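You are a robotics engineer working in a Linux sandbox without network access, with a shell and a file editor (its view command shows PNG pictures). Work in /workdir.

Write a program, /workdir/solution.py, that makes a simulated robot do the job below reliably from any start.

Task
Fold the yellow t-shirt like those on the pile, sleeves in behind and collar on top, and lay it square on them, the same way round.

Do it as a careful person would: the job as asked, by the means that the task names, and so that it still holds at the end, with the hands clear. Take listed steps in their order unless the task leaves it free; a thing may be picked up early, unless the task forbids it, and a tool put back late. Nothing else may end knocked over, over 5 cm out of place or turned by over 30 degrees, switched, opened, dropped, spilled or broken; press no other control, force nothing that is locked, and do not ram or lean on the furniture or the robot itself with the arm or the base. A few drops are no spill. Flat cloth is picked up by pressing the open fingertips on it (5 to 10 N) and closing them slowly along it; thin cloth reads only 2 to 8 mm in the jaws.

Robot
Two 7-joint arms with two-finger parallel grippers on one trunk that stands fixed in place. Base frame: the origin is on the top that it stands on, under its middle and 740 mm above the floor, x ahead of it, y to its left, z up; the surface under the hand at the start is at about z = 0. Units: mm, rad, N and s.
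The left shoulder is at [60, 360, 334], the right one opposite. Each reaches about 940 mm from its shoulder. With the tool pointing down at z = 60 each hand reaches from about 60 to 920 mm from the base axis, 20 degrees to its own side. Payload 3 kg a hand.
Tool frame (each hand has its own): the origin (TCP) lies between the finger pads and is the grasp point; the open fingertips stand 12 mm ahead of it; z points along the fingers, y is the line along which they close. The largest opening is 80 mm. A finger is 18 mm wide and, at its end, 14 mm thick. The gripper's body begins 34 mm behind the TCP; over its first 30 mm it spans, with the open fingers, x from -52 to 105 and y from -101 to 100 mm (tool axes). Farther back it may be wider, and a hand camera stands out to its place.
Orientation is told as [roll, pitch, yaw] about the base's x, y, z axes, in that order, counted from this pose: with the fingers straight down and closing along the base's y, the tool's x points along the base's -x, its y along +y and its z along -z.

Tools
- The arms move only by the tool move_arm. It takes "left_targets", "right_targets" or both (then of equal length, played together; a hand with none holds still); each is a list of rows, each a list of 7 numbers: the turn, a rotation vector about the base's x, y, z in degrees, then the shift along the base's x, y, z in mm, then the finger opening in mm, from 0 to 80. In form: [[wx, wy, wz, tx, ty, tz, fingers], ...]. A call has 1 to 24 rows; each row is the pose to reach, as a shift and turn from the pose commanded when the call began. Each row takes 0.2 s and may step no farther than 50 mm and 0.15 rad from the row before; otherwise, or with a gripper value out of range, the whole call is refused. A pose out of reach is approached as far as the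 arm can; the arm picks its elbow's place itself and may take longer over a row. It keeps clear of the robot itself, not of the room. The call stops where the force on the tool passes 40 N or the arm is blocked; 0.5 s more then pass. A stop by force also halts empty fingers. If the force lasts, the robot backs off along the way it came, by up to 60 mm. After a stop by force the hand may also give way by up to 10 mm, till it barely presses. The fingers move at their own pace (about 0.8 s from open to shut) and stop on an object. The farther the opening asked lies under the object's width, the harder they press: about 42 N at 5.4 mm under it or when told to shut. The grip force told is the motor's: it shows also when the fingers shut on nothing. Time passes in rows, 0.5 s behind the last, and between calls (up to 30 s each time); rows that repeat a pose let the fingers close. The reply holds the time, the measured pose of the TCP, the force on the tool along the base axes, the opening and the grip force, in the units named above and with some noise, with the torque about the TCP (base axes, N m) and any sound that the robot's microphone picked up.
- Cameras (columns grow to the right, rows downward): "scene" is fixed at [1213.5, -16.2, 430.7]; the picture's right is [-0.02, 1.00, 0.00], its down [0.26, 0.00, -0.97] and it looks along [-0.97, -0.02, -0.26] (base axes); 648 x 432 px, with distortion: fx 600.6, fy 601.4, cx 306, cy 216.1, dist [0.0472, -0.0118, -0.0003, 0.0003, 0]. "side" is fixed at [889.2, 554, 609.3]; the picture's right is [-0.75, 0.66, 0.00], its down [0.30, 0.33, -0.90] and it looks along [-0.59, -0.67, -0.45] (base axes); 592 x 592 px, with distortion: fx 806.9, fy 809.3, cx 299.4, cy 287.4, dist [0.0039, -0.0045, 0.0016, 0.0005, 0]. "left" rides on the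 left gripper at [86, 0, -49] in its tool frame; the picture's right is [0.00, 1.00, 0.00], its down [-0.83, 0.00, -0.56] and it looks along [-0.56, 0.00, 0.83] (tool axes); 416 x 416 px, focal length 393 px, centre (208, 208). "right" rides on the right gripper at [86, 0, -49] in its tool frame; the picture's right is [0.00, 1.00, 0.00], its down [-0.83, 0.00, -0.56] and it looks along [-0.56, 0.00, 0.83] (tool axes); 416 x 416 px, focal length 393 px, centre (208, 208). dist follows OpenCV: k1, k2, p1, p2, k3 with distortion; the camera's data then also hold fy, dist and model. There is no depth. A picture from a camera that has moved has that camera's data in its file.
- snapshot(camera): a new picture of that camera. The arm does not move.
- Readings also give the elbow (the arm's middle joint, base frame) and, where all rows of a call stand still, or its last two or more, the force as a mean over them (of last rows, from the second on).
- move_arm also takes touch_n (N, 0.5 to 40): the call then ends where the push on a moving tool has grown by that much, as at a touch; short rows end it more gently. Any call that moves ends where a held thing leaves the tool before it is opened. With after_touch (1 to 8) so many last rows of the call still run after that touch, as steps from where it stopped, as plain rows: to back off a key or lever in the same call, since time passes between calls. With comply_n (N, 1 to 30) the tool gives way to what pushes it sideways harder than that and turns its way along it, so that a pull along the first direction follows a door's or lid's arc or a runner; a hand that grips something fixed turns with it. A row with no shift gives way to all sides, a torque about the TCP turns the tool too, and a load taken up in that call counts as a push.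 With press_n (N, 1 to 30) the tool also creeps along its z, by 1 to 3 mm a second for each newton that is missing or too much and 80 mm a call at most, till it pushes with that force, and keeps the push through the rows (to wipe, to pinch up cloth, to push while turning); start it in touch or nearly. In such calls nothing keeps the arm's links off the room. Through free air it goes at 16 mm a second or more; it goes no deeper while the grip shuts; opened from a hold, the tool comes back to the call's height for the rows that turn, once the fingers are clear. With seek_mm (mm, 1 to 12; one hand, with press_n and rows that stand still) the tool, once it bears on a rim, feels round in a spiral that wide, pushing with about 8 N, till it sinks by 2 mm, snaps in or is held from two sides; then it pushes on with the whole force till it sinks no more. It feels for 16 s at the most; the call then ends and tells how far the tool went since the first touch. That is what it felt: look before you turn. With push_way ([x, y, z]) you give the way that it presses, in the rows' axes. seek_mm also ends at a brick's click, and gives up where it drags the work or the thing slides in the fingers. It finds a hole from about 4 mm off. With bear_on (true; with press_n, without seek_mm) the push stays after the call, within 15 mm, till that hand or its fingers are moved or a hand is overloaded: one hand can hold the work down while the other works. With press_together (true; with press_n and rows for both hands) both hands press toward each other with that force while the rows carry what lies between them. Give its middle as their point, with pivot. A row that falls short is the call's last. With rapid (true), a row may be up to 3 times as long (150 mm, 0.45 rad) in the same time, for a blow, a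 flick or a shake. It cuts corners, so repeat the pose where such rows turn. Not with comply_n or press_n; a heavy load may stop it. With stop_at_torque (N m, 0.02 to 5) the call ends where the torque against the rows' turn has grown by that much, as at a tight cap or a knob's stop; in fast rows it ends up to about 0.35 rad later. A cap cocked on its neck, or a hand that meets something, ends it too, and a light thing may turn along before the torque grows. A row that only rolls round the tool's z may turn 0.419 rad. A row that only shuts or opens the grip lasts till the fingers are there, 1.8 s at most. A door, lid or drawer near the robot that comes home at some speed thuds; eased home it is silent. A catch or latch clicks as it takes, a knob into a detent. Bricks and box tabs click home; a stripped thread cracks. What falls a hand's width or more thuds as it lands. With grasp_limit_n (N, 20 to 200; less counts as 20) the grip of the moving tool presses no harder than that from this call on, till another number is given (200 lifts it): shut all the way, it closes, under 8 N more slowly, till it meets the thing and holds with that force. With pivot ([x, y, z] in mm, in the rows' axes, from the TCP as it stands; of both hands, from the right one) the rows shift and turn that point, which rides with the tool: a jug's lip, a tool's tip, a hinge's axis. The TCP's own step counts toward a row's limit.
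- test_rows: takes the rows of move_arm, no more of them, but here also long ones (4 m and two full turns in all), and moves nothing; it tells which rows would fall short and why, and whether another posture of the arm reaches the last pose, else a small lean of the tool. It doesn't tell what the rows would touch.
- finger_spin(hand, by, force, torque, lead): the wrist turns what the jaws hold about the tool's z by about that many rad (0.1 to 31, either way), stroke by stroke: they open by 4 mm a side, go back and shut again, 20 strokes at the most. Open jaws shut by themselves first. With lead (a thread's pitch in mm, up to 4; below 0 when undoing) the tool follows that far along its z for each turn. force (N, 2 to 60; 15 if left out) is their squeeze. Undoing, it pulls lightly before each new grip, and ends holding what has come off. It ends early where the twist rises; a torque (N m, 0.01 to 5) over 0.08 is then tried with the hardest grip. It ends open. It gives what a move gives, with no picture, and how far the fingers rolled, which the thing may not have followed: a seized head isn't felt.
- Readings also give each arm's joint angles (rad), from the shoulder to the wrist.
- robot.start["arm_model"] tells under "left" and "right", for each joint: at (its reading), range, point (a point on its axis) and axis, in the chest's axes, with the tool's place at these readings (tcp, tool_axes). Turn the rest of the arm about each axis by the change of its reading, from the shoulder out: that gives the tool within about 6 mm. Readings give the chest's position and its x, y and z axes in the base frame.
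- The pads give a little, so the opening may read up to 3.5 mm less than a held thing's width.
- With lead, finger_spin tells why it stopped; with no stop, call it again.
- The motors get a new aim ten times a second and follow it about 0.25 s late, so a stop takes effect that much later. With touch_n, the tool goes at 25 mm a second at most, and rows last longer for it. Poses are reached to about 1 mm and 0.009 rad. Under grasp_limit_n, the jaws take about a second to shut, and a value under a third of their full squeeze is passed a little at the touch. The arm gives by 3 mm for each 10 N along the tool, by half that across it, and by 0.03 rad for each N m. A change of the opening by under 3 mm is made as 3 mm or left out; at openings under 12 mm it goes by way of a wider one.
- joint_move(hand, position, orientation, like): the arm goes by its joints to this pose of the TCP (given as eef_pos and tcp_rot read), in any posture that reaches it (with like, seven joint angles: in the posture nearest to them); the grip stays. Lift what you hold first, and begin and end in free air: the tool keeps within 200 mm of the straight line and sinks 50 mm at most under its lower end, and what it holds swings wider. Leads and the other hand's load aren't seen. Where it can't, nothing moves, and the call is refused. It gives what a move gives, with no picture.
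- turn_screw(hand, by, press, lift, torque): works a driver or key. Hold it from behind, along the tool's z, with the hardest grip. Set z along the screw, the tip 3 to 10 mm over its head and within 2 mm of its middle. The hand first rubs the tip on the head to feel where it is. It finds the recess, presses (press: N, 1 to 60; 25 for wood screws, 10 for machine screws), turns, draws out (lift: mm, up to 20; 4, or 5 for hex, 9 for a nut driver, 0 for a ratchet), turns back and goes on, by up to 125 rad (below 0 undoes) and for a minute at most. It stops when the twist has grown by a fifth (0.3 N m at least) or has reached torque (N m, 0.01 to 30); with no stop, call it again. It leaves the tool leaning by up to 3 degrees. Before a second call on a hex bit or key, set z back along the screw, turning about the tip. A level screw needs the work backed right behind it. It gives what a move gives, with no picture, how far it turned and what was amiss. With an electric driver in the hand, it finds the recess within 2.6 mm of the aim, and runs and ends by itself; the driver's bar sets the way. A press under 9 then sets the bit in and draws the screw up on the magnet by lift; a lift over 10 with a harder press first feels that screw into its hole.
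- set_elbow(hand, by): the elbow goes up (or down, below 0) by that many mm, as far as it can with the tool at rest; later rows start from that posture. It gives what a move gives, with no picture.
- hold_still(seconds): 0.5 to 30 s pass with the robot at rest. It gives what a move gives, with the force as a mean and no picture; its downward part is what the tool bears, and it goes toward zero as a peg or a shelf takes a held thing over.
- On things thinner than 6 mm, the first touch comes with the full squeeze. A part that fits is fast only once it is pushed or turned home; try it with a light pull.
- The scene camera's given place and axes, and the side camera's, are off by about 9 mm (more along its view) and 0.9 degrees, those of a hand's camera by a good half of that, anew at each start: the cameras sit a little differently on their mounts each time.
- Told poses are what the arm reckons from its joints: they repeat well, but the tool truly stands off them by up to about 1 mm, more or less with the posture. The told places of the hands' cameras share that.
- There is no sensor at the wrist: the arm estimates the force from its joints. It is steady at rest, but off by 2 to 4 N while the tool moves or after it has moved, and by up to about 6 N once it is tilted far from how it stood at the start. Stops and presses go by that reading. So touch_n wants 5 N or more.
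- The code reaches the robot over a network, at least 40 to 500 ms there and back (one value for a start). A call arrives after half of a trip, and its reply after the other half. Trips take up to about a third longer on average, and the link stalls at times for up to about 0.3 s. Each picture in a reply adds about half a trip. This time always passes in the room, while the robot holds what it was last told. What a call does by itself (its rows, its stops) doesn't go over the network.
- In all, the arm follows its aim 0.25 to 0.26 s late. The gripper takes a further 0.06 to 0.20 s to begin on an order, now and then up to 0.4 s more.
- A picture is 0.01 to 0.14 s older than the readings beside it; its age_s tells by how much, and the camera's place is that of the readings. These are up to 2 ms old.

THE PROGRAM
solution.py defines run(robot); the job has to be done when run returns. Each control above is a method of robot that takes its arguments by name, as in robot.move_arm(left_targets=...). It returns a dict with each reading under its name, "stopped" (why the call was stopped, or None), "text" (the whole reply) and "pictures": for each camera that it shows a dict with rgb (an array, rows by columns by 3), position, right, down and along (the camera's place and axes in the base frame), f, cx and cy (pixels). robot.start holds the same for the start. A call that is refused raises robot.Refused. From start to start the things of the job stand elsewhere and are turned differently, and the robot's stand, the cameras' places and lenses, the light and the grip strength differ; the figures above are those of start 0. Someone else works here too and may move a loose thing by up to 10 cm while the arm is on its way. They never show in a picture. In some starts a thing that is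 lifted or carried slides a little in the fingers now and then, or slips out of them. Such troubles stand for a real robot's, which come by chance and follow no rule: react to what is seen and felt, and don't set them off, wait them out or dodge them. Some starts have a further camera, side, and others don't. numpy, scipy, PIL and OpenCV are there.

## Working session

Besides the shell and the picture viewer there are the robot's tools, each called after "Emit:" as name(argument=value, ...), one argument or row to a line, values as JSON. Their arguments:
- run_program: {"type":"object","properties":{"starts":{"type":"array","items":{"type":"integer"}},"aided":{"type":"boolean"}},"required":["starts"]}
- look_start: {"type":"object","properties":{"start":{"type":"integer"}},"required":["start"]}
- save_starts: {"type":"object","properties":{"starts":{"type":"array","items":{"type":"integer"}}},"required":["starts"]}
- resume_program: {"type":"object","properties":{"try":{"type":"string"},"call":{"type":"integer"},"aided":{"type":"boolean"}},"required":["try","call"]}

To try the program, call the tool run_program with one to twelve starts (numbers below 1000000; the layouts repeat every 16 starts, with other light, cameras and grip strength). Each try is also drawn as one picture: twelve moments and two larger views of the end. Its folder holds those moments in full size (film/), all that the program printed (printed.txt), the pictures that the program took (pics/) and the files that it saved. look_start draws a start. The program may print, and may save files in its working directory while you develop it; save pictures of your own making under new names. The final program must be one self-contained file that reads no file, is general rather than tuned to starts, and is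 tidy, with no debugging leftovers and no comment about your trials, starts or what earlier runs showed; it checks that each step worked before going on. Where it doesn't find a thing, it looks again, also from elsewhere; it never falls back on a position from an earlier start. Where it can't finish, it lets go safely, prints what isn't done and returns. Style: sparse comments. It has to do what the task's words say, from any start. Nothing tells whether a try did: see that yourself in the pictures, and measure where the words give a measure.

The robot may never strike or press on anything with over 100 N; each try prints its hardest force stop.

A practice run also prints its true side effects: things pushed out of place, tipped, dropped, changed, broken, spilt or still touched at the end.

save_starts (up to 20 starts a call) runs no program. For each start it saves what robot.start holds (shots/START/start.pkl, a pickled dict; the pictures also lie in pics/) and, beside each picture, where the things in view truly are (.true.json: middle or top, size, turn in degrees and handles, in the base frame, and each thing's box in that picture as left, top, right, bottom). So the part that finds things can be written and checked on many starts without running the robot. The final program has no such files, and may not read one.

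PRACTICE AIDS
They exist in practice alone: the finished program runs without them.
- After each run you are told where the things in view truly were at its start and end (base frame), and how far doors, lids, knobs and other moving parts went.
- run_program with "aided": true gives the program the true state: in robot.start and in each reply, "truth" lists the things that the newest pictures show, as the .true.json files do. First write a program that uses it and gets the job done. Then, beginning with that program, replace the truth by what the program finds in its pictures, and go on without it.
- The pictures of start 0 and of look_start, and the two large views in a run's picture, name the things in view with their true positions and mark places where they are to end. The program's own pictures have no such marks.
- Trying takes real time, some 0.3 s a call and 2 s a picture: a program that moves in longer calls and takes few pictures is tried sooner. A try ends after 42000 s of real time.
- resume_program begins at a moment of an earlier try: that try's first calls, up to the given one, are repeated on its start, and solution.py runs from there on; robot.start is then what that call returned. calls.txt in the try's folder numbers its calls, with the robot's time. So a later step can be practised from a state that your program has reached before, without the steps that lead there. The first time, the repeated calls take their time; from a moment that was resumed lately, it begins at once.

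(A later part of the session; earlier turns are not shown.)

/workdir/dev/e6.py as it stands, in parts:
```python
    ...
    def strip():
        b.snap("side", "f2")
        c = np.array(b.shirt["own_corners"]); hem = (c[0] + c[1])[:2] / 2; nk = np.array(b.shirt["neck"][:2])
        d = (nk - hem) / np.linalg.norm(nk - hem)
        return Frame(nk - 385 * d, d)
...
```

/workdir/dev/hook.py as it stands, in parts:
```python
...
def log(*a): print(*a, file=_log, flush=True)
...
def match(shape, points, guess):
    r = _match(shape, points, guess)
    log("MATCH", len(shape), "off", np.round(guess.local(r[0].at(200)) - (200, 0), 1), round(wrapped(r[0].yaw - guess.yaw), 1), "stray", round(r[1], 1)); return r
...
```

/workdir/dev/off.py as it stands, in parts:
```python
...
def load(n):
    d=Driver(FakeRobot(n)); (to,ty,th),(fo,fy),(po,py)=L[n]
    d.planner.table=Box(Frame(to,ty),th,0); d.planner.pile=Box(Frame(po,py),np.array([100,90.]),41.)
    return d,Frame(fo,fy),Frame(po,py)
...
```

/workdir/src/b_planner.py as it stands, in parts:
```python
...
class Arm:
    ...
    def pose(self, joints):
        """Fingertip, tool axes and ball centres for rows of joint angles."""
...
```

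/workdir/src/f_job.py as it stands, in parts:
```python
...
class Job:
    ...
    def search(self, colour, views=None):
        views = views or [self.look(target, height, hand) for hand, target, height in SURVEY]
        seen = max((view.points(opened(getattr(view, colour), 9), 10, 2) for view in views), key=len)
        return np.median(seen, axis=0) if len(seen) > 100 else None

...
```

View /workdir/start0/pics/000_side.png

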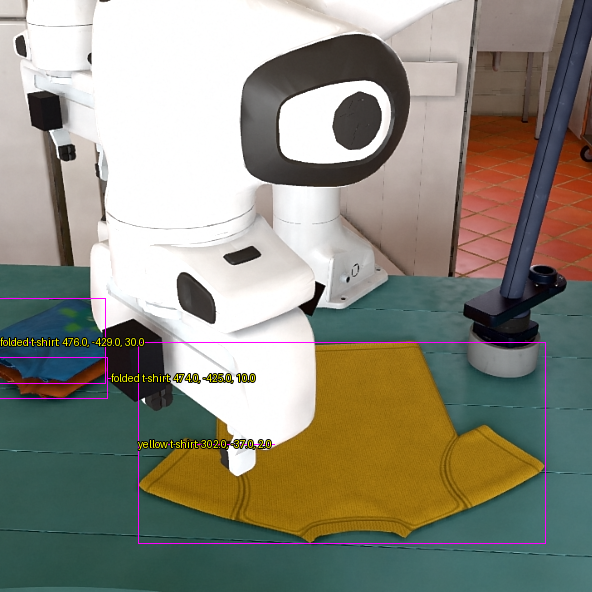

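```bash
cd /workdir && python3 dev/sv.py 014 1,6,10,13,15 fold_,lay_,square 270 && cp view/a.png view/b.png; for s in 0 1 2 3 5 6 8 10 11 12 13 15; do echo "== $s"; grep -E "STATION|MATCH|PERFORMED|PACKET|STOP|REFUSED|NOT IN" runs/014_start$s/log.txt | cut -c1-170; cat runs/014_start$s/printed.txt | head -3; done
```

```text
== 0
MATCH 19 off [-2. -4.] -0.1 stray 3.8
STATION [299. -42.] 53 -> [419. -42.] 53 61s
MATCH 19 off [-2.5  0.8] 0.3 stray 4.3
STATION [417. -44.] 53 -> [417. -44.] 53 4s
PERFORMED True
MATCH 19 off [-2.9  4.4] 0.3 stray 92.0
MATCH 15 off [-3.4  2. ] 0.5 stray 20.9
PERFORMED False
MATCH 15 off [-0.7 -4.8] -0.5 stray 21.5
MATCH 11 off [ -0.5 -56.7] -2.8 stray 82.2
PERFORMED False
MATCH 15 off [-1.6 -2.2] 0.3 stray 21.9
MATCH 11 off [ -0.8 -54.3] -2.0 stray 82.4
PERFORMED False
MATCH 15 off [-0.7 -3.6] 0.3 stray 22.1
MATCH 11 off [  0.1 -52.4] -2.3 stray 84.7
#113 move_arm 7 7 fold_sides/perform t=242.6 (8s) STOP stopped in row 2 (right hand): the force on the tool passed its limit at 54 N (the readings are from after the stop
PERFORMED False
MATCH 15 off [-0.4 -0.4] -0.7 stray 21.4
MATCH 11 off [  0.2 -51.1] -2.6 stray 84.0
PERFORMED False
MATCH 15 off [-1.3 -3.6] 0.7 stray 22.1
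MATCH 11 off [  0.2 -53.3] -1.5 stray 85.2
Not finished: the sides are not folded in
== 1
MATCH 19 off [-2.1 -2.7] -0.1 stray 3.5
STATION [ 390. -105.] -14 -> [ 390. -105.] -14 0s
#42 move_arm 7 7 fold_sides/perform t=72.9 (15s) STOP stopped in row 3 (left hand): the force on the tool passed its limit at 44 N (the readings are from after the stop);
PERFORMED False
MATCH 19 off [-1.7  4.5] 0.5 stray 12.9
MATCH 15 off [-0.2 38.3] 0.9 stray 101.4
STATION [ 390. -100.] -14 -> [ 390. -100.] -14 0s
PERFORMED True
MATCH 19 off [-1.1  0.1] 0.3 stray 84.6
MATCH 15 off [-0.5  0.6] -0.1 stray 10.2
PERFORMED True
MATCH 15 off [-2.6 -1.7] -0.6 stray 86.3
MATCH 11 off [-2.5 -0.2] -0.1 stray 14.7
STATION [387. -99.] -14 -> [387. -99.] -14 2s
PERFORMED True
PACKET [285. -70.] 168.2 [193. 185.] rel pile [  7. 380.] 168.2
STATION [285. -70.] 168 -> [ 340. -140.] 0 1s
PACKET [ 349. -139.] 15.1 [193. 187.] rel pile [ 71. 311.] 15.0
STATION [ 349. -139.] 15 -> [ 349. -139.] 15 0s
PERFORMED True
Not finished: the front of a folded shirt does not show
== 2
MATCH 19 off [-9.  -6.2] -0.0 stray 3.7
STATION [270. -56.] 64 -> [390.  -6.] 39 72s
MATCH 19 off [-0.7 -0.8] 0.0 stray 3.4
STATION [390.  -7.] 39 -> [390.  -7.] 39 3s
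PERFORMED True
MATCH 19 off [-2.6  2.8] -0.4 stray 89.8
MATCH 15 off [-3.   0.6] -0.3 stray 17.2
#68 move_arm 3 7 fold_sides/perform/bear_down t=156.5 (15s) STOP stopped in row 3 (right hand): the force on the tool passed its limit at 50 N (the readings are from afte
PERFORMED False
MATCH 15 off [-0.4 -1.6] -0.6 stray 18.6
MATCH 11 off [ -0.4 -55.9] -2.7 stray 82.3
#83 move_arm 7 7 fold_sides/perform t=186.2 (10s) STOP stopped in row 2 (right hand): the force on the tool passed its limit at 60 N (the readings are from after the stop
PERFORMED False
MATCH 15 off [-0.5 -1.4] -0.1 stray 19.4
MATCH 11 off [  0.4 -55.7] -2.0 stray 83.5
#98 move_arm 7 7 fold_sides/perform t=216.5 (9s) STOP stopped in row 3 (right hand): the force on the tool passed its limit at 47 N (the readings are from after the stop)
PERFORMED False
MATCH 15 off [-0.8 -2.4] -0.2 stray 19.1
MATCH 11 off [  0.4 -56.4] -2.1 stray 82.8
PERFORMED False
MATCH 15 off [-1.3 -8.2] -2.0 stray 17.2
MATCH 11 off [ -0.1 -59.8] -2.2 stray 83.2
PERFORMED False
MATCH 15 off [-1.6 -3.1] -0.1 stray 19.0
MATCH 11 off [  2.2 -51.3] 0.6 stray 80.7
Not finished: the sides are not folded in
== 3
MATCH 19 off [ 1.8 -3.9] 0.3 stray 3.0
STATION [284.   3.] -173 -> [284.   3.] -173 3s
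#35 joint_move 0  fold_sides/perform t=78.8 (2s) STOP stopped (right hand): the arm was blocked; the commanded pose is now the measured one the left wrist leant on someth
PERFORMED True
MATCH 19 off [-5.2  6.7] 0.4 stray 93.5
MATCH 15 off [-5.5  3.8] 0.5 stray 21.3
PERFORMED False
MATCH 15 off [-0.9 -5.2] 0.2 stray 23.5
MATCH 11 off [  1.4 -38.5] 0.4 stray 103.4
PERFORMED False
MATCH 15 off [-0.6 -0.2] -0.4 stray 23.6
MATCH 11 off [  1.5 -45.2] -1.5 stray 91.3
PERFORMED False
MATCH 15 off [-1.6 -2.7] 0.3 stray 24.6
MATCH 11 off [  0.5 -48.8] -2.0 stray 87.9
PERFORMED False
MATCH 15 off [-1.3 -4.2] 0.2 stray 23.7
MATCH 11 off [  0.9 -51.9] -2.1 stray 85.0
PERFORMED False
MATCH 15 off [-1.5 -3.1] 0.4 stray 23.0
MATCH 11 off [  2.  -48.1] 0.4 stray 91.3
Not finished: the sides are not folded in
== 5
MATCH 19 off [-8.6  1.2] 0.1 stray 3.5
STATION [418. -42.] 9 -> [418. -42.] 9 0s
PERFORMED True
MATCH 19 off [-3.4  4.7] 0.3 stray 88.8
MATCH 15 off [-3.9  1.6] 0.6 stray 14.7
PERFORMED False
REFUSED joint_move fold_sides it found no way there; nothing moved
REFUSED joint_move fold_sides it found no way there; nothing moved
Not finished: an arm finds no way back
== 6
MATCH 19 off [ 6.2 -1.7] -0.0 stray 3.8
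STATION [422.  18.] 13 -> [422.  18.] 13 2s
PERFORMED True
MATCH 19 off [-2.   5.4] -0.1 stray 90.0
MATCH 15 off [-2.4  3.5] 0.1 stray 17.2
#66 move_arm 12  fold_sides/perform t=132.6 (23s) STOP stopped in row 4 (left hand): the held thing left the tool; the commanded pose is now the measured one stopped in r
PERFORMED False
MATCH 15 off [-2.5 -4.4] 0.6 stray 18.9
MATCH 11 off [ -9.9 -56.2] -10.7 stray 65.9
PERFORMED True
MATCH 15 off [-0.4 -8.2] -0.0 stray 88.3
MATCH 11 off [-0.9 -2.5] 0.9 stray 19.1
STATION [418.  13.] 14 -> [418.  13.] 14 1s
PERFORMED True
PACKET [311. -18.] -166.1 [193. 174.] rel pile [  9. 380.] -179.4
STATION [311. -18.] -166 -> [ 400. -140.] 13 1s
PACKET [ 393. -143.] 9.2 [199. 174.] rel pile [ 61. 240.] -4.2
STATION [ 393. -143.] 9 -> [ 393. -143.] 9 1s
PERFORMED False
PACKET [ 389. -142.] 6.7 [200. 174.] rel pile [ 56. 243.] -6.5
STATION [ 389. -142.] 7 -> [ 389. -142.] 7 0s
PERFORMED False
PACKET [ 384. -140.] 3.3 [199. 174.] rel pile [ 53. 245.] -10.1
STATION [ 384. -140.] 3 -> [ 384. -140.] 3 1s
PERFORMED False
PACKET [ 380. -139.] 1.7 [199. 175.] rel pile [ 49. 248.] -11.7
STATION [ 380. -139.] 2 -> [ 380. -139.] 2 1s
PERFORMED False
PACKET [ 376. -138.] 0.4 [199. 175.] rel pile [ 45. 249.] -13.1
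STATION [ 376. -138.] 0 -> [ 376. -138.] 0 1s
PERFORMED False
Not finished: the shirt is not on the pile
== 8
MATCH 19 off [ 3.4 -2.8] 0.0 stray 3.4
STATION [270. -52.] 164 -> [300. -52.] 164 8s
MATCH 19 off [0.7 1.3] 0.6 stray 3.8
STATION [299. -53.] 165 -> [299. -53.] 165 4s
PERFORMED False
MATCH 19 off [-0.2  0.3] 0.2 stray 3.8
MATCH 15 off [ 0.2 51.6] 1.5 stray 91.0
STATION [299. -53.] 165 -> [299. -53.] 165 3s
PERFORMED False
MATCH 19 off [-0.9  1.3] 0.5 stray 4.3
MATCH 15 off [ 0.2 52.2] 1.1 stray 93.3
STATION [300. -55.] 165 -> [300. -55.] 165 3s
PERFORMED False
MATCH 19 off [-0.4  0.4] 0.1 stray 4.7
MATCH 15 off [ 1.6 49.9] 0.5 stray 94.8
STATION [300. -55.] 165 -> [300. -55.] 165 3s
PERFORMED False
MATCH 19 off [0.3 0. ] 0.0 stray 4.9
MATCH 15 off [ 2.3 50.6] 0.2 stray 94.3
STATION [300. -55.] 165 -> [300. -55.] 165 3s
PERFORMED False
MATCH 19 off [ 0.1 -0.1] -0.0 stray 4.5
MATCH 15 off [ 1.9 52.4] 0.6 stray 91.2
STATION [300. -55.] 165 -> [300. -55.] 165 4s
PERFORMED False
#148 joint_move 0  fold_sides t=313.8 (11s) STOP stopped (left hand): the force on the tool passed its limit at 47 N (the readings are from after the stop); the commanded
MATCH 19 off [ 0.8 -0.7] -0.4 stray 51.9
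MATCH 15 off [ 2.4 24.3] -0.2 stray 47.2
Not finished: the sides are not folded in
== 10
MATCH 19 off [-3.7 -6.5] -0.0 stray 3.6
STATION [364. -86.] 30 -> [394. -86.] 30 11s
MATCH 19 off [-1.5  0.9] 0.1 stray 3.3
STATION [392. -86.] 30 -> [392. -86.] 30 3s
PERFORMED True
MATCH 19 off [-3.1  2.7] -0.2 stray 87.4
MATCH 15 off [-3.3  1. ] -0.1 stray 13.6
PERFORMED True
MATCH 15 off [-3.2 -7.2] -1.4 stray 89.8
MATCH 11 off [-3.6 -2.8] -0.6 stray 16.2
STATION [387. -91.] 29 -> [387. -91.] 59 16s
MATCH 11 off [0.5 1.6] -0.2 stray 15.1
STATION [386. -90.] 59 -> [386. -90.] 59 1s
PERFORMED True
Not finished: the front of a folded shirt does not show
== 11
MATCH 19 off [-0.2  4.7] 0.0 stray 3.5
STATION [291. -37.] 7 -> [351.  13.] 7 24s
#37 move_arm 3 7 fold_sides/bring/slide/bear_down t=91.9 (29s) STOP stopped in row 3 (right hand): the force on the tool passed its limit at 53 N (the readings are from a
MATCH 19 off [-66.  -41.8] -0.0 stray 3.8
STATION [291. -37.] 7 -> [291. -37.] 7 4s
PERFORMED True
MATCH 19 off [-5.5  3.9] -0.2 stray 86.0
MATCH 15 off [-5.8  0.9] -0.2 stray 8.8
#72 move_arm 7  fold_sides/perform t=168.8 (1s) STOP stopped in row 2 (left hand): the force on the tool passed its limit at 59 N (the readings are from after the stop) (
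PERFORMED False
MATCH 15 off [ 0.4 -0.3] 0.0 stray 8.5
MATCH 11 off [  1.3 -37.3] -0.3 stray 102.7
#90 move_arm 7  fold_sides/perform t=202.4 (1s) STOP stopped in row 3 (left hand): the force on the tool passed its limit at 54 N (the readings are from after the stop) (
PERFORMED False
MATCH 15 off [-0.1  0.6] -0.1 stray 8.5
MATCH 11 off [  0.9 -37.5] -0.2 stray 101.5
#108 move_arm 7  fold_sides/perform t=236.2 (1s) STOP stopped in row 2 (left hand): the force on the tool passed its limit at 53 N (the readings are from after the stop) 
PERFORMED False
MATCH 15 off [-0.2 -0.2] 0.1 stray 8.1
MATCH 11 off [  0.9 -36.1] 0.3 stray 103.9
#126 move_arm 7  fold_sides/perform t=269.1 (1s) STOP stopped in row 2 (left hand): the force on the tool passed its limit at 46 N (the readings are from after the stop) 
PERFORMED False
MATCH 15 off [ 0.1 -0.1] 0.1 stray 9.0
MATCH 11 off [  1.2 -37.2] -0.2 stray 102.9
REFUSED joint_move fold_sides/perform it found no way there; nothing moved
#146 move_arm 7  fold_sides/perform t=306.4 (1s) STOP stopped in row 2 (left hand): the force on the tool passed its limit at 46 N (the readings are from after the stop) 
PERFORMED False
MATCH 15 off [-0.1  0.5] -0.1 stray 9.1
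MATCH 11 off [  1.  -35.9] -0.1 stray 102.9
Not finished: the sides are not folded in
== 12
MATCH 19 off [3.1 2.4] 0.0 stray 4.4
STATION [288. -43.] 15 -> [348. -93.] 15 34s
MATCH 19 off [-1.5  0.7] 0.4 stray 4.5
STATION [347. -93.] 15 -> [347. -93.] 15 3s
#52 move_arm 7 7 fold_sides/perform t=134.9 (31s) STOP stopped in row 6 (left hand): the force on the tool passed its limit at 47 N (the readings are from after the stop)
PERFORMED False
MATCH 19 off [-1.6  4.8] 0.1 stray 16.9
MATCH 15 off [ 0.6 40.3] 0.3 stray 95.6
STATION [344. -89.] 15 -> [344. -89.] 15 3s
PERFORMED True
MATCH 19 off [-1.7  2. ] -0.1 stray 87.9
MATCH 15 off [-1.7  0.2] -0.3 stray 14.6
PERFORMED False
MATCH 15 off [ -7.  -10.9] 3.0 stray 16.3
MATCH 11 off [ -3.5 -59.9] 1.3 stray 87.4
PERFORMED False
MATCH 15 off [-2.6 -3.9] 0.5 stray 15.9
MATCH 11 off [ -0.2 -51.4] -0.3 stray 87.4
PERFORMED False
MATCH 15 off [-3.3 -6. ] 1.4 stray 16.9
MATCH 11 off [ -0.  -52.4] 0.3 stray 88.4
PERFORMED False
MATCH 15 off [-5.2 -9.9] 2.8 stray 16.0
MATCH 11 off [ -1.5 -57. ] 1.3 stray 85.1
Not finished: the sides are not folded in
== 13
MATCH 19 off [-2.8  0.2] 0.1 stray 3.6
STATION [361.  45.] 14 -> [361.  45.] 14 3s
PERFORMED True
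MATCH 19 off [-3.   2.8] 0.4 stray 85.8
MATCH 15 off [-3.2  0.7] 0.4 stray 11.7
#60 move_arm 12  fold_sides/perform t=111.6 (20s) STOP stopped in row 4 (left hand): the held thing left the tool; the commanded pose is now the measured one stopped in r
PERFORMED False
MATCH 15 off [-0.6 -2.4] -0.5 stray 14.6
MATCH 11 off [ -0.1 -46.8] -1.8 stray 91.9
PERFORMED True
MATCH 15 off [-1.2 -4.4] 0.2 stray 88.2
MATCH 11 off [-1.4 -1.1] 0.3 stray 15.6
STATION [357.  41.] 15 -> [417.  41.] 15 9s
MATCH 11 off [-1.9 -0.2] -0.1 stray 16.0
STATION [415.  40.] 15 -> [415.  40.] 15 0s
PERFORMED True
PACKET [274.   7.] -166.9 [199. 174.] rel pile [-364.  186.] -131.8
STATION [274.   7.] -167 -> [460. -70.] -35 33s
Not finished: the front of a folded shirt does not show
== 15
MATCH 19 off [-6.4 -6.5] 0.1 stray 4.0
STATION [ 320. -104.] 27 -> [380. -54.] 27 27s
MATCH 19 off [-1.  -1.2] 0.2 stray 3.4
STATION [380. -55.] 28 -> [380. -55.] 28 3s
PERFORMED True
MATCH 19 off [-3.1  5.2] 0.2 stray 93.5
MATCH 15 off [-3.7  3. ] 0.4 stray 24.1
PERFORMED True
MATCH 15 off [ -3.9 -13.4] -1.2 stray 93.3
MATCH 11 off [-4.6 -5.5] 0.9 stray 27.6
STATION [374. -62.] 29 -> [374. -62.] 59 4s
MATCH 11 off [-0.1  2.8] -0.3 stray 28.3
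STATION [371. -60.] 59 -> [371. -60.] 59 0s
PERFORMED False
MATCH 11 off [7.3 0.8] 0.8 stray 34.9
Not finished: the shirt is not folded in half
```

View /workdir/view/b.png

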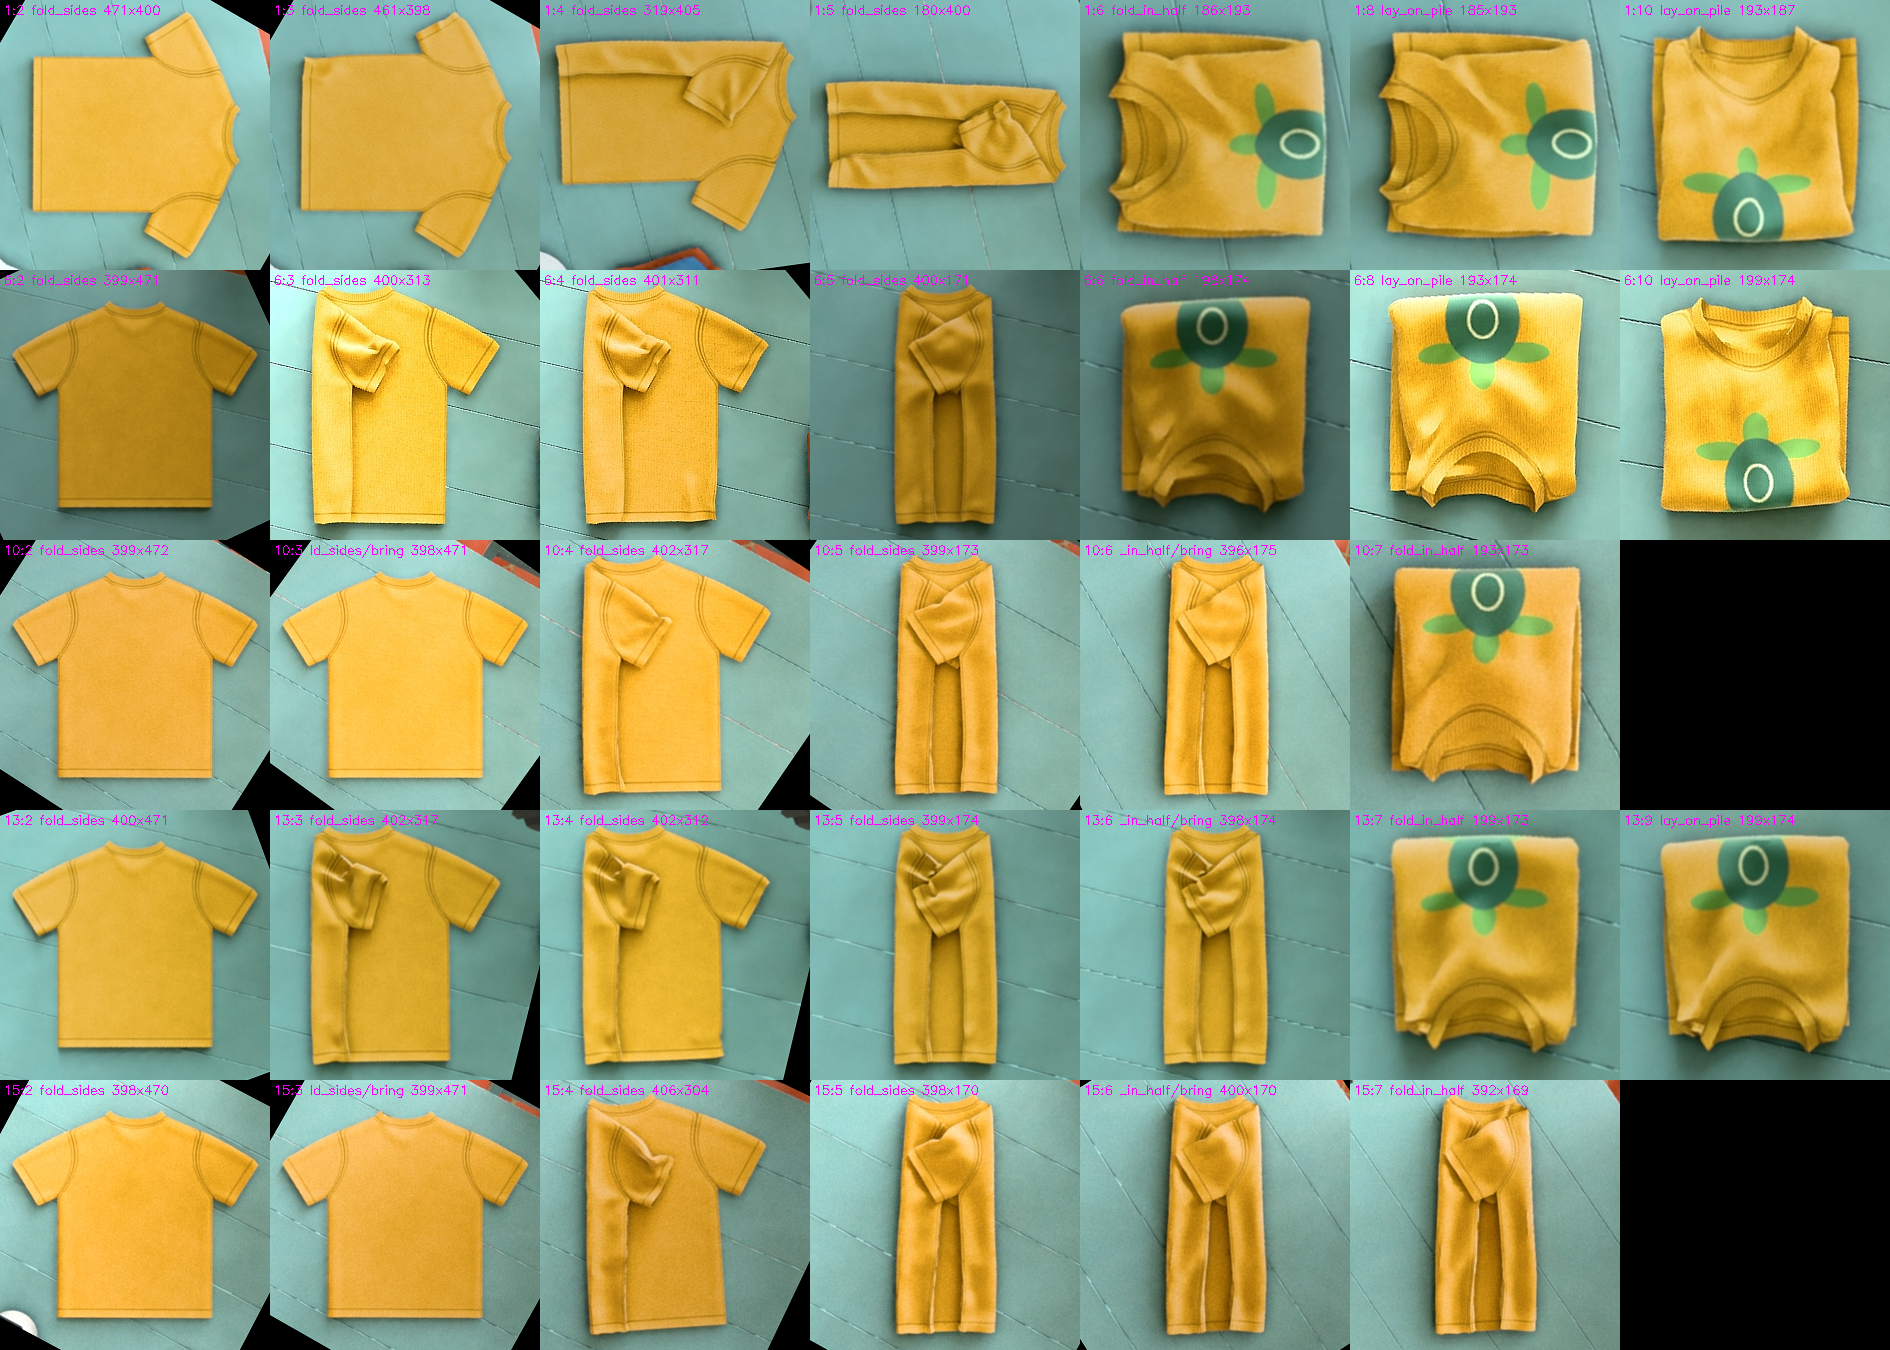

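```bash
cd /workdir && ls runs/014_start8 runs/014_start8/film | head -40; sed -n 1,12p runs/014_start8/calls.txt | cut -c1-300; grep -A3 -E "^#(5[0-9]|6[0-2]) " runs/014_start8/log.txt | cut -c1-260 | head -50; grep -A2 "^#148" runs/014_start8/log.txt; grep -B12 -A6 "^#72" runs/014_start11/log.txt | cut -c1-400; grep -B3 -A6 "^#35" runs/014_start3/log.txt | cut -c1-500
```

```text
runs/014_start8:
calls.txt
film
film.png
log.txt
pics
printed.txt
seen.pkl
solution.py

runs/014_start8/film:
00_0s.png
01_22s.png
02_43s.png
03_61s.png
04_87s.png
05_107s.png
06_139s.png
07_165s.png
08_195s.png
09_232s.png
10_273s.png
11_326s.png
1 2.3 s joint_move
2 4.3 s joint_move
3 7.5 s joint_move
4 7.8 s snapshot
5 10.9 s joint_move
6 11.2 s snapshot
7 15.7 s joint_move
8 18.8 s joint_move
9 19.1 s snapshot
10 22.3 s joint_move
11 22.6 s snapshot
12 25.0 s joint_move
#51 move_arm 6  fold_sides/perform/bear_down t=110.0 (1s) 
       l [163.7, -244.8, 107.0] [   1.    0. -164.] F [0.6, 0.8, -0.1] op 30.2 q [ 1.2  0.5  0.2  2.  -0.1  0.6 -1.4]
       r [426.7, -238.6, 88.2] [ -3.   0. 165.] F [-1.5, 1.4, 1.4] op 30.0 q [ 0.4  0.1 -0.   2.8  0.2  0.2 -2.7]
#52 move_arm 3 7 fold_sides/perform/bear_down t=111.4 (1s) 
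       l [163.3, -244.8, 97.2] [  -1.   -0. -164.] F [1.1, 1.3, -0.4] op 30.2 q [ 1.2  0.5  0.2  2.  -0.1  0.7 -1.4]
       r [427.0, -238.4, 83.7] [ -3.   1. 165.] F [-0.9, 0.9, 1.2] op 30.0 q [ 0.4  0.1 -0.   2.8  0.1  0.2 -2.7]
#53 move_arm 3 7 fold_sides/perform/bear_down t=112.8 (1s) 
       l [163.1, -244.2, 88.7] [  -1.   -0. -164.] F [1.0, 0.1, 0.3] op 30.2 q [ 1.2  0.6  0.2  2.  -0.1  0.7 -1.4]
       r [427.3, -238.3, 80.5] [ -3.   1. 164.] F [-0.9, 0.8, 1.6] op 30.0 q [ 0.4  0.1 -0.   2.8  0.2  0.2 -2.7]
#54 move_arm 3 7 fold_sides/perform/bear_down t=114.2 (1s) 
       l [164.0, -245.0, 80.7] [  -2.    0. -164.] F [0.0, -0.7, 0.9] op 30.2 q [ 1.2  0.6  0.2  1.9 -0.1  0.7 -1.4]
       r [427.0, -238.4, 77.1] [ -2.   1. 165.] F [-1.3, 1.0, 1.9] op 30.0 q [ 0.4  0.1 -0.   2.8  0.1  0.2 -2.7]
#55 move_arm 3 7 fold_sides/perform/bear_down t=115.5 (1s) 
       l [163.5, -245.0, 75.1] [  -2.   -0. -164.] F [-0.7, -1.5, 0.6] op 30.2 q [ 1.2  0.6  0.2  1.9 -0.1  0.7 -1.4]
       r [427.0, -237.9, 74.6] [ -3.   1. 165.] F [-1.4, 0.7, 1.7] op 30.0 q [ 0.3  0.1 -0.   2.8  0.2  0.2 -2.7]
#56 move_arm 3 7 fold_sides/perform/bear_down t=116.9 (1s) 
       l [163.9, -243.8, 66.6] [  -2.   -0. -164.] F [0.1, -0.2, -0.6] op 30.2 q [ 1.2  0.6  0.2  1.9 -0.1  0.6 -1.4]
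       r [427.0, -239.0, 71.1] [ -3.   0. 165.] F [-2.3, 1.0, 2.1] op 30.0 q [ 0.4  0.2 -0.   2.8  0.2  0.2 -2.7]
#57 move_arm 6  fold_sides/perform t=118.9 (13s) 
       l [162.8, -241.9, 18.2] [  -3.   -1. -163.] F [-0.7, 2.1, 0.7] op 29.8 q [ 1.2  0.7  0.2  1.9 -0.2  0.6 -1.4]
       r [427.0, -238.8, 17.8] [ -3.  -0. 165.] F [-1.6, 2.7, 0.8] op 30.2 q [ 0.2  0.4  0.1  2.7  0.2  0.  -2.8]
#58 move_arm 6  fold_sides/perform/lift t=120.0 (4s) 
       l [162.7, -241.9, 25.1] [  -3.   -1. -163.] F [-0.3, 1.2, 0.1] op 29.8 q [ 1.2  0.7  0.2  1.9 -0.2  0.6 -1.4]
       r [426.0, -238.7, 45.1] [ -3.   0. 165.] F [-1.3, 1.2, 0.1] op 30.2 q [ 0.3  0.3  0.1  2.8  0.2  0.1 -2.8]
PERFORMED False
#61 move_arm 1  fold_sides t=129.1 (1s) 
       r [283.3, -7.5, 491.1] [ 0. 34. 98.] F [-1.27, 0.97, -1.08] op 80.0 q [ 1.1 -0.1  0.1  1.8 -0.3  2.  -0.6]
FOUND 4 yellow fold_sides call 62
MATCH 19 off [-0.2  0.3] 0.2 stray 3.8
#148 joint_move 0  fold_sides t=313.8 (11s) STOP stopped (left hand): the force on the tool passed its limit at 47 N (the readings are from after the stop); the commanded pose is now the measured one stops so far: 1, the hardest at 47 N stopped (left hand): the force on the tool passed its limit at 47 N (the readings are from after the stop); the commanded pose is now the measured one
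       l [164.7, -217.5, 17.6] [ -10.   -2. -151.] F [-0.3, -0.9, 0.5] op 30.0 q [ 1.3  0.7  0.1  1.9  0.   0.7 -1.3]
#151 move_arm 1  fold_sides t=322.2 (1s)  stops so far: 1, the hardest at 47 N
#68 move_arm 3 7 fold_sides/perform/bear_down t=163.3 (1s)  stops so far: 1, the hardest at 53 N
       l [133.1, -202.6, 117.9] [  -3.   -5. -173.] F [-0.4, 2.3, 8.4] op 30.5 q [ 1.4  0.4  0.   2.1  0.1  0.7 -1.7]
       r [391.7, -246.8, 73.7] [ -3.   0. 155.] F [0.3, -0.9, -0.4] op 30.2 q [ 0.2  0.1  0.1  2.9  0.2  0.1 -2.6]
#69 move_arm 3 7 fold_sides/perform/bear_down t=164.8 (1s)  stops so far: 1, the hardest at 53 N
       l [133.0, -202.5, 118.7] [  -3.   -5. -173.] F [-1.0, 2.8, 8.6] op 30.5 q [ 1.4  0.4  0.   2.1  0.1  0.7 -1.7]
       r [391.9, -246.0, 66.0] [ -3.   0. 155.] F [-0.5, -1.0, 0.6] op 30.2 q [ 0.2  0.1  0.1  2.9  0.2  0.1 -2.5]
#70 move_arm 3 7 fold_sides/perform/bear_down t=166.2 (1s)  stops so far: 1, the hardest at 53 N
       l [133.0, -202.4, 118.9] [  -4.   -5. -173.] F [-0.9, 2.0, 8.4] op 30.5 q [ 1.4  0.4  0.   2.1  0.1  0.7 -1.7]
       r [391.7, -246.9, 59.3] [ -3.   0. 155.] F [-0.1, 0.2, 0.1] op 30.2 q [ 0.2  0.1  0.2  2.9  0.2  0.1 -2.6]
#71 move_arm 3 7 fold_sides/perform/bear_down t=167.6 (1s)  stops so far: 1, the hardest at 53 N
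       l [133.3, -202.4, 119.2] [  -4.   -5. -173.] F [-1.9, 2.8, 7.5] op 30.5 q [ 1.4  0.4  0.   2.1  0.1  0.7 -1.7]
       r [391.5, -246.4, 52.5] [ -3.  -0. 155.] F [-1.1, -1.2, -0.2] op 30.2 q [ 0.2  0.2  0.1  2.9  0.2  0.1 -2.5]
#72 move_arm 7  fold_sides/perform t=168.8 (1s) STOP stopped in row 2 (left hand): the force on the tool passed its limit at 59 N (the readings are from after the stop) (hand on the robot's body); the commanded pose is now the measured one stops so far: 2, the hardest at 59 N stopped in row 2 (left hand): the force on the tool passed its limit at 59 N (the readings are from after the stop) (hand o
       l [134.6, -204.9, 116.4] [   3.   -5. -173.] F [1.9, -1.5, 4.5] op 17.3 q [ 1.4  0.4  0.   2.2  0.1  0.5 -1.7]
       r [393.1, -245.0, 48.5] [ -3.  -0. 155.] F [-0.8, -0.5, 0.9] op 0.0 q [ 0.2  0.2  0.1  2.9  0.2  0.1 -2.5]
#73 move_arm 1  fold_sides/perform t=170.2 (1s)  stops so far: 2, the hardest at 59 N
       l [133.8, -205.3, 113.7] [  -0.   -5. -173.] F [-0.09, 0.1, -0.32] op 30.2 q [ 1.4  0.4  0.   2.1  0.1  0.6 -1.7]
       r [392.7, -244.9, 48.4] [ -3.  -0. 155.] F [-0.69, 0.12, 1.06] op 30.0 q [ 0.2  0.2  0.1  2.9  0.2  0.1 -2.5]
#74 move_arm 7  fold_sides/perform/lift t=172.5 (1s)  stops so far: 2, the hardest at 59 N
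FOUND 2 yellow fold_sides call 33
MATCH 19 off [ 1.8 -3.9] 0.3 stray 3.0
STATION [284.   3.] -173 -> [284.   3.] -173 3s
#35 joint_move 0  fold_sides/perform t=78.8 (2s) STOP stopped (right hand): the arm was blocked; the commanded pose is now the measured one the left wrist leant on something, up to 50 N stops so far: 1 stopped (right hand): the arm was blocked; the commanded pose is now the measured one
       l [244.5, 53.7, 237.1] [ -26.    8. -136.] F [-0.2, 1.4, -0.8] op 80.1 q [ 0.9 -0.2  0.2  2.5  0.   1.3 -1.3]
#40 move_arm 1  fold_sides/perform t=96.8 (1s)  stops so far: 1
       l [229.3, -225.9, 252.4] [   4.    6. -141.] F [0.28, 1.71, -0.49] op 29.9 q [ 1.3  0.3 -0.   1.9 -0.2  0.9 -1.1]
       r [473.9, -120.5, 251.8] [  -2.   -5. -173.] F [0.05, -1.01, 0.77] op 29.9 q [ 0.5 -0.1  0.   2.4  0.1  0.9 -2.8]
#43 move_arm 6  fold_sides/perform/bear_down t=99.6 (4s)  stops so far: 1
       l [231.9, -227.2, 17.6] [  -3.   -0. -141.] F [0.0, 0.7, -0.9] op 29.9 q [ 1.3  0.7  0.   1.9  0.   0.6 -1.2]
```

```bash
cd /workdir && cat > dev/cond.py <<'E'
exec(open('/workdir/dev/off.py').read())
import re
d,F,P=load(0)
def jac(arm,q):
    tip,rot,_=arm.pose(q+np.vstack([np.zeros(7),1e-5*np.eye(7)]))
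    w=Rotation.from_matrix(rot[1:]@rot[0].T).as_rotvec()/1e-5
    return np.c_[(tip[1:]-tip[0])/1e-5/1000,w].T
rows=[]
for f in sorted(glob.glob(f'/workdir/runs/{sys.argv[1]}_start*/log.txt')):
    L_=open(f).read().split('\n')
    for i,l in enumerate(L_):
        m=re.match(r'#(\d+) move_arm (\d+) ([78]) (\S+)',l)
        if not m: continue
        for k in (1,2):
            s=L_[i+k].strip()
            if not s[:2] in('l ','r '): break
            h='left' if s[0]=='l' else 'right'
            q=np.array(re.search(r'q \[(.*)\]',s)[1].split(),float)
            Fv=np.array(eval(re.search(r'F (\[.*?\])',s)[1]))
            J=jac(d.planner.arms[h],q)
            Ji=np.linalg.pinv(J.T)
            sv=np.linalg.svd(J*np.array([1,1,1,.3,.3,.3])[:,None])[1][-1]
            rows.append((sv,np.linalg.norm(Ji[:3],2),np.linalg.norm(Ji[2]),('STOP' in l and h in l),f.split('/')[-2],m[1],h[0],m[4][-20:],q,np.hypot(*Fv[:2]).round(1)))
rows.sort(key=lambda r:r[0])
last=None
for r in rows[:400]:
    key=(r[4],r[6],tuple(r[8]))
    if r[3] or key!=last: print(f"{r[0]:.3f} {r[1]:.1f} {r[2]:.1f}",*r[3:])
    last=key
E
OMP_NUM_THREADS=1 python3 dev/cond.py 014 | awk 'NR<=70 || /True/' | cut -c1-150
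```

```text
0.032 8.3 7.1 False 014_start11 105 r es/perform/bear_down [0.2 0.1 0.2 2.9 0.1 0.1 0.7] 1.4
0.032 8.3 7.1 False 014_start11 86 r es/perform/bear_down [0.2 0.1 0.2 2.9 0.1 0.1 0.6] 0.9
0.032 6.8 6.4 False 014_start11 69 r es/perform/bear_down [ 0.2  0.1  0.1  2.9  0.2  0.1 -2.5] 1.1
0.032 6.8 6.4 False 014_start11 68 r es/perform/bear_down [ 0.2  0.1  0.1  2.9  0.2  0.1 -2.6] 0.9
0.033 6.1 5.8 False 014_start11 122 r es/perform/bear_down [0.2 0.1 0.1 2.9 0.1 0.1 0.7] 0.8
0.033 7.0 6.0 False 014_start11 87 r es/perform/bear_down [0.2 0.1 0.2 2.9 0.2 0.1 0.6] 0.4
0.033 7.0 6.0 False 014_start11 70 r es/perform/bear_down [ 0.2  0.1  0.2  2.9  0.2  0.1 -2.6] 0.2
0.034 7.1 5.7 False 014_start8 141 r es/perform/bear_down [ 0.5  0.1 -0.1  2.8 -0.   0.1 -2.5] 3.5
0.037 7.6 6.9 False 014_start11 89 r es/perform/bear_down [0.2 0.2 0.2 2.9 0.1 0.  0.6] 1.2
0.041 9.6 9.1 False 014_start8 89 r es/perform/bear_down [ 0.4  0.2 -0.1  2.8  0.3  0.1 -2.8] 1.7
0.041 9.6 9.1 False 014_start8 125 r es/perform/bear_down [ 0.5  0.2 -0.1  2.8  0.3  0.1 -2.8] 2.3
0.042 8.7 7.9 False 014_start8 126 r es/perform/bear_down [ 0.4  0.2 -0.1  2.7  0.3  0.1 -2.8] 3.2
0.043 7.5 6.6 False 014_start8 90 r es/perform/bear_down [ 0.4  0.2 -0.   2.7  0.3  0.1 -2.8] 1.6
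0.043 8.4 6.9 False 014_start0 50 r es/perform/bear_down [ 1.3  0.3 -0.3  2.9 -0.5 -0.1  0.6] 1.1
0.043 8.4 6.9 False 014_start0 52 r fold_sides/perform [ 1.3  0.3 -0.3  2.9 -0.5 -0.1  0.5] 0.6
0.043 8.1 7.7 False 014_start8 106 r es/perform/bear_down [ 0.5  0.2 -0.1  2.8  0.2  0.1 -2.7] 2.4
0.044 6.9 6.5 False 014_start8 70 r es/perform/bear_down [ 0.4  0.2 -0.1  2.8  0.1  0.1 -2.6] 2.5
0.045 6.2 6.1 False 014_start11 71 r es/perform/bear_down [ 0.2  0.2  0.1  2.9  0.2  0.1 -2.5] 1.6
0.045 5.7 5.5 False 014_start8 71 r es/perform/bear_down [ 0.4  0.2 -0.   2.8  0.1  0.1 -2.6] 2.3
0.045 5.7 5.5 False 014_start8 73 r es/perform/bear_down [ 0.3  0.2  0.   2.8  0.1  0.1 -2.7] 2.2
0.045 6.0 5.6 False 014_start8 142 r es/perform/bear_down [ 0.5  0.2 -0.1  2.8 -0.   0.1 -2.5] 3.1
0.045 6.0 5.6 False 014_start8 144 r es/perform/bear_down [ 0.4  0.2 -0.1  2.8  0.   0.1 -2.6] 3.0
0.046 5.9 5.9 False 014_start11 88 r es/perform/bear_down [0.2 0.2 0.1 2.9 0.1 0.1 0.7] 0.3
0.046 9.2 8.9 False 014_start8 104 r es/perform/bear_down [ 0.5  0.1 -0.2  2.8  0.2  0.2 -2.7] 1.6
0.047 8.4 7.8 False 014_start11 53 l fold_sides/perform [ 0.5  0.3 -0.   2.9 -0.3 -0.1  1.4] 3.2
0.047 8.4 7.8 False 014_start11 51 l es/perform/bear_down [ 0.4  0.3  0.   2.9 -0.3 -0.1  1.4] 0.8
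0.048 5.9 5.4 False 014_start13 43 l fold_sides/perform [ 0.2  0.3  0.1  2.8  0.2 -0.1 -2.3] 9.7
0.048 7.6 7.3 False 014_start8 86 r es/perform/bear_down [ 0.5  0.1 -0.1  2.8  0.2  0.2 -2.7] 1.5
0.048 5.9 5.3 False 014_start1 57 l es/perform/bear_down [ 0.8  0.3  0.2  2.8  0.2 -0.1  0.5] 2.2
0.048 6.1 6.1 False 014_start11 67 r es/perform/bear_down [ 0.2  0.1  0.1  2.9  0.2  0.2 -2.5] 1.5
0.048 6.3 6.0 False 014_start11 85 r es/perform/bear_down [0.2 0.1 0.2 2.9 0.2 0.2 0.6] 0.5
0.049 6.6 6.3 False 014_start8 140 r es/perform/bear_down [ 0.4  0.1 -0.1  2.8  0.1  0.2 -2.6] 2.3
0.049 6.3 6.1 False 014_start8 53 r es/perform/bear_down [ 0.4  0.1 -0.   2.8  0.2  0.2 -2.7] 1.2
0.049 6.3 6.1 False 014_start8 55 r es/perform/bear_down [ 0.3  0.1 -0.   2.8  0.2  0.2 -2.7] 1.6
0.049 5.4 5.2 False 014_start1 40 l es/perform/bear_down [ 0.8  0.3  0.1  2.8  0.1 -0.1  0.6] 3.2
0.049 5.4 5.2 True 014_start1 42 l fold_sides/perform [ 0.8  0.3  0.1  2.8  0.1 -0.1  0.6] 1.8
0.049 5.2 5.2 False 014_start15 52 l fold_sides/perform [ 0.6  0.3  0.   2.8  0.  -0.1 -1.6] 0.9
0.050 5.5 5.3 False 014_start8 69 r es/perform/bear_down [ 0.4  0.1 -0.   2.8  0.1  0.2 -2.6] 3.0
0.050 5.5 5.3 False 014_start8 52 r es/perform/bear_down [ 0.4  0.1 -0.   2.8  0.1  0.2 -2.7] 1.3
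0.051 5.5 5.4 False 014_start10 50 r es/perform/bear_down [ 1.3  0.3 -0.1  2.8 -0.2  0.  -2.3] 3.0
0.051 6.2 6.1 False 014_start13 42 l es/perform/bear_down [ 0.1  0.3  0.1  2.9  0.2 -0.1 -2.3] 1.5
0.051 6.2 6.1 False 014_start5 39 l es/perform/bear_down [ 1.1  0.3 -0.1  2.9 -0.2 -0.1  1.4] 3.4
0.052 6.1 6.0 False 014_start13 41 l es/perform/bear_down [ 0.1  0.3  0.2  2.9  0.2 -0.1 -2.3] 3.3
0.052 6.1 6.0 False 014_start2 82 r es/perform/bear_down [ 0.2  0.3  0.2  2.9  0.2 -0.1 -3.5] 0.1
0.052 6.1 6.0 True 014_start2 83 r fold_sides/perform [ 0.2  0.3  0.2  2.9  0.2 -0.1 -3.5] 1.0
0.052 5.5 5.4 False 014_start1 74 r es/perform/bear_down [ 0.1  0.3  0.   2.8  0.1 -0.  -2.3] 1.7
0.052 6.3 6.1 False 014_start5 38 l es/perform/bear_down [ 1.1  0.3 -0.1  2.9 -0.2 -0.2  1.4] 1.7
0.053 5.3 5.2 False 014_start1 73 r es/perform/bear_down [ 0.   0.3  0.1  2.8  0.1 -0.  -2.3] 0.7
0.053 7.0 6.6 False 014_start2 81 r es/perform/bear_down [ 0.2  0.3  0.3  2.9  0.2 -0.1 -3.5] 4.8
0.053 5.2 5.2 False 014_start8 39 r ring/slide/bear_down [ 0.5  0.3 -0.   2.8 -0.   0.  -0.8] 1.0
0.053 5.9 5.9 False 014_start2 67 r es/perform/bear_down [ 0.3  0.3  0.1  2.9  0.1 -0.1 -3.5] 0.2
0.053 5.9 5.9 True 014_start2 68 r es/perform/bear_down [ 0.3  0.3  0.1  2.9  0.1 -0.1 -3.5] 0.9
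0.053 7.4 7.1 False 014_start2 113 r fold_sides/perform [ 0.3  0.3  0.2  2.9  0.  -0.1 -3.4] 2.4
0.053 6.6 6.4 False 014_start2 127 r es/perform/bear_down [ 0.2  0.3  0.2  2.9  0.1 -0.1 -3.5] 1.3
0.053 6.3 6.2 False 014_start2 96 r es/perform/bear_down [ 0.3  0.3  0.1  2.9 -0.  -0.1 -3.4] 0.9
0.053 6.3 6.2 True 014_start2 98 r fold_sides/perform [ 0.3  0.3  0.1  2.9 -0.  -0.1 -3.4] 0.9
0.054 5.9 5.9 False 014_start15 50 l es/perform/bear_down [ 0.6  0.3  0.   2.9  0.  -0.1 -1.6] 1.9
0.054 6.6 5.3 False 014_start15 96 l lf/perform/bear_down [ 0.4  0.4  0.2  2.7  0.4 -0.2 -0.3] 2.5
0.054 8.0 7.9 False 014_start8 124 r es/perform/bear_down [ 0.5  0.2 -0.1  2.8  0.3  0.2 -2.8] 2.6
0.054 6.1 6.1 False 014_start10 52 r fold_sides/perform [ 1.3  0.3 -0.1  2.9 -0.2  0.  -2.3] 3.6
0.054 5.9 5.9 False 014_start2 112 r es/perform/bear_down [ 0.3  0.3  0.1  2.9  0.1 -0.2 -3.4] 1.9
0.055 6.3 5.3 False 014_start15 97 l lf/perform/bear_down [ 0.4  0.4  0.2  2.7  0.4 -0.1 -0.3] 2.3
0.055 6.3 6.1 False 014_start0 50 l es/perform/bear_down [ 0.9  0.3 -0.1  2.9 -0.  -0.2 -0.9] 1.7
0.055 8.3 8.2 False 014_start8 105 r es/perform/bear_down [ 0.5  0.2 -0.2  2.8  0.2  0.2 -2.7] 2.0
0.055 5.6 5.2 False 014_start2 53 r fold_sides/perform [ 1.3  0.3 -0.1  2.7 -0.3  0.1 -2.3] 1.6
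0.056 7.0 6.9 False 014_start8 87 r es/perform/bear_down [ 0.5  0.2 -0.1  2.8  0.2  0.2 -2.7] 1.8
0.056 7.0 6.9 False 014_start15 85 r _in_half/bring/slide [ 0.7  0.3 -0.1  3.  -0.2 -0.1 -1. ] 2.3
0.056 7.0 6.9 False 014_start15 82 r ring/slide/bear_down [ 0.9  0.3  0.1  3.   0.2 -0.1 -0.5] 1.0
0.057 6.0 5.9 False 014_start8 56 r es/perform/bear_down [ 0.4  0.2 -0.   2.8  0.2  0.2 -2.7] 2.5
0.057 4.9 4.8 False 014_start15 50 r es/perform/bear_down [ 1.3  0.3 -0.1  2.7 -0.2  0.1 -2.2] 4.3
0.066 5.9 5.7 True 014_start12 52 l fold_sides/perform [ 1.2  0.4  0.1  2.8 -0.1 -0.1 -1.5] 1.8
0.072 4.5 4.3 True 014_start11 37 r ring/slide/bear_down [ 0.5  0.4  0.   2.6 -0.   0.1 -0.8] 0.2
0.086 4.9 4.8 True 014_start0 113 r fold_sides/perform [ 0.3  0.4 -0.1  2.7 -0.   0.2 -0.7] 2.1
```

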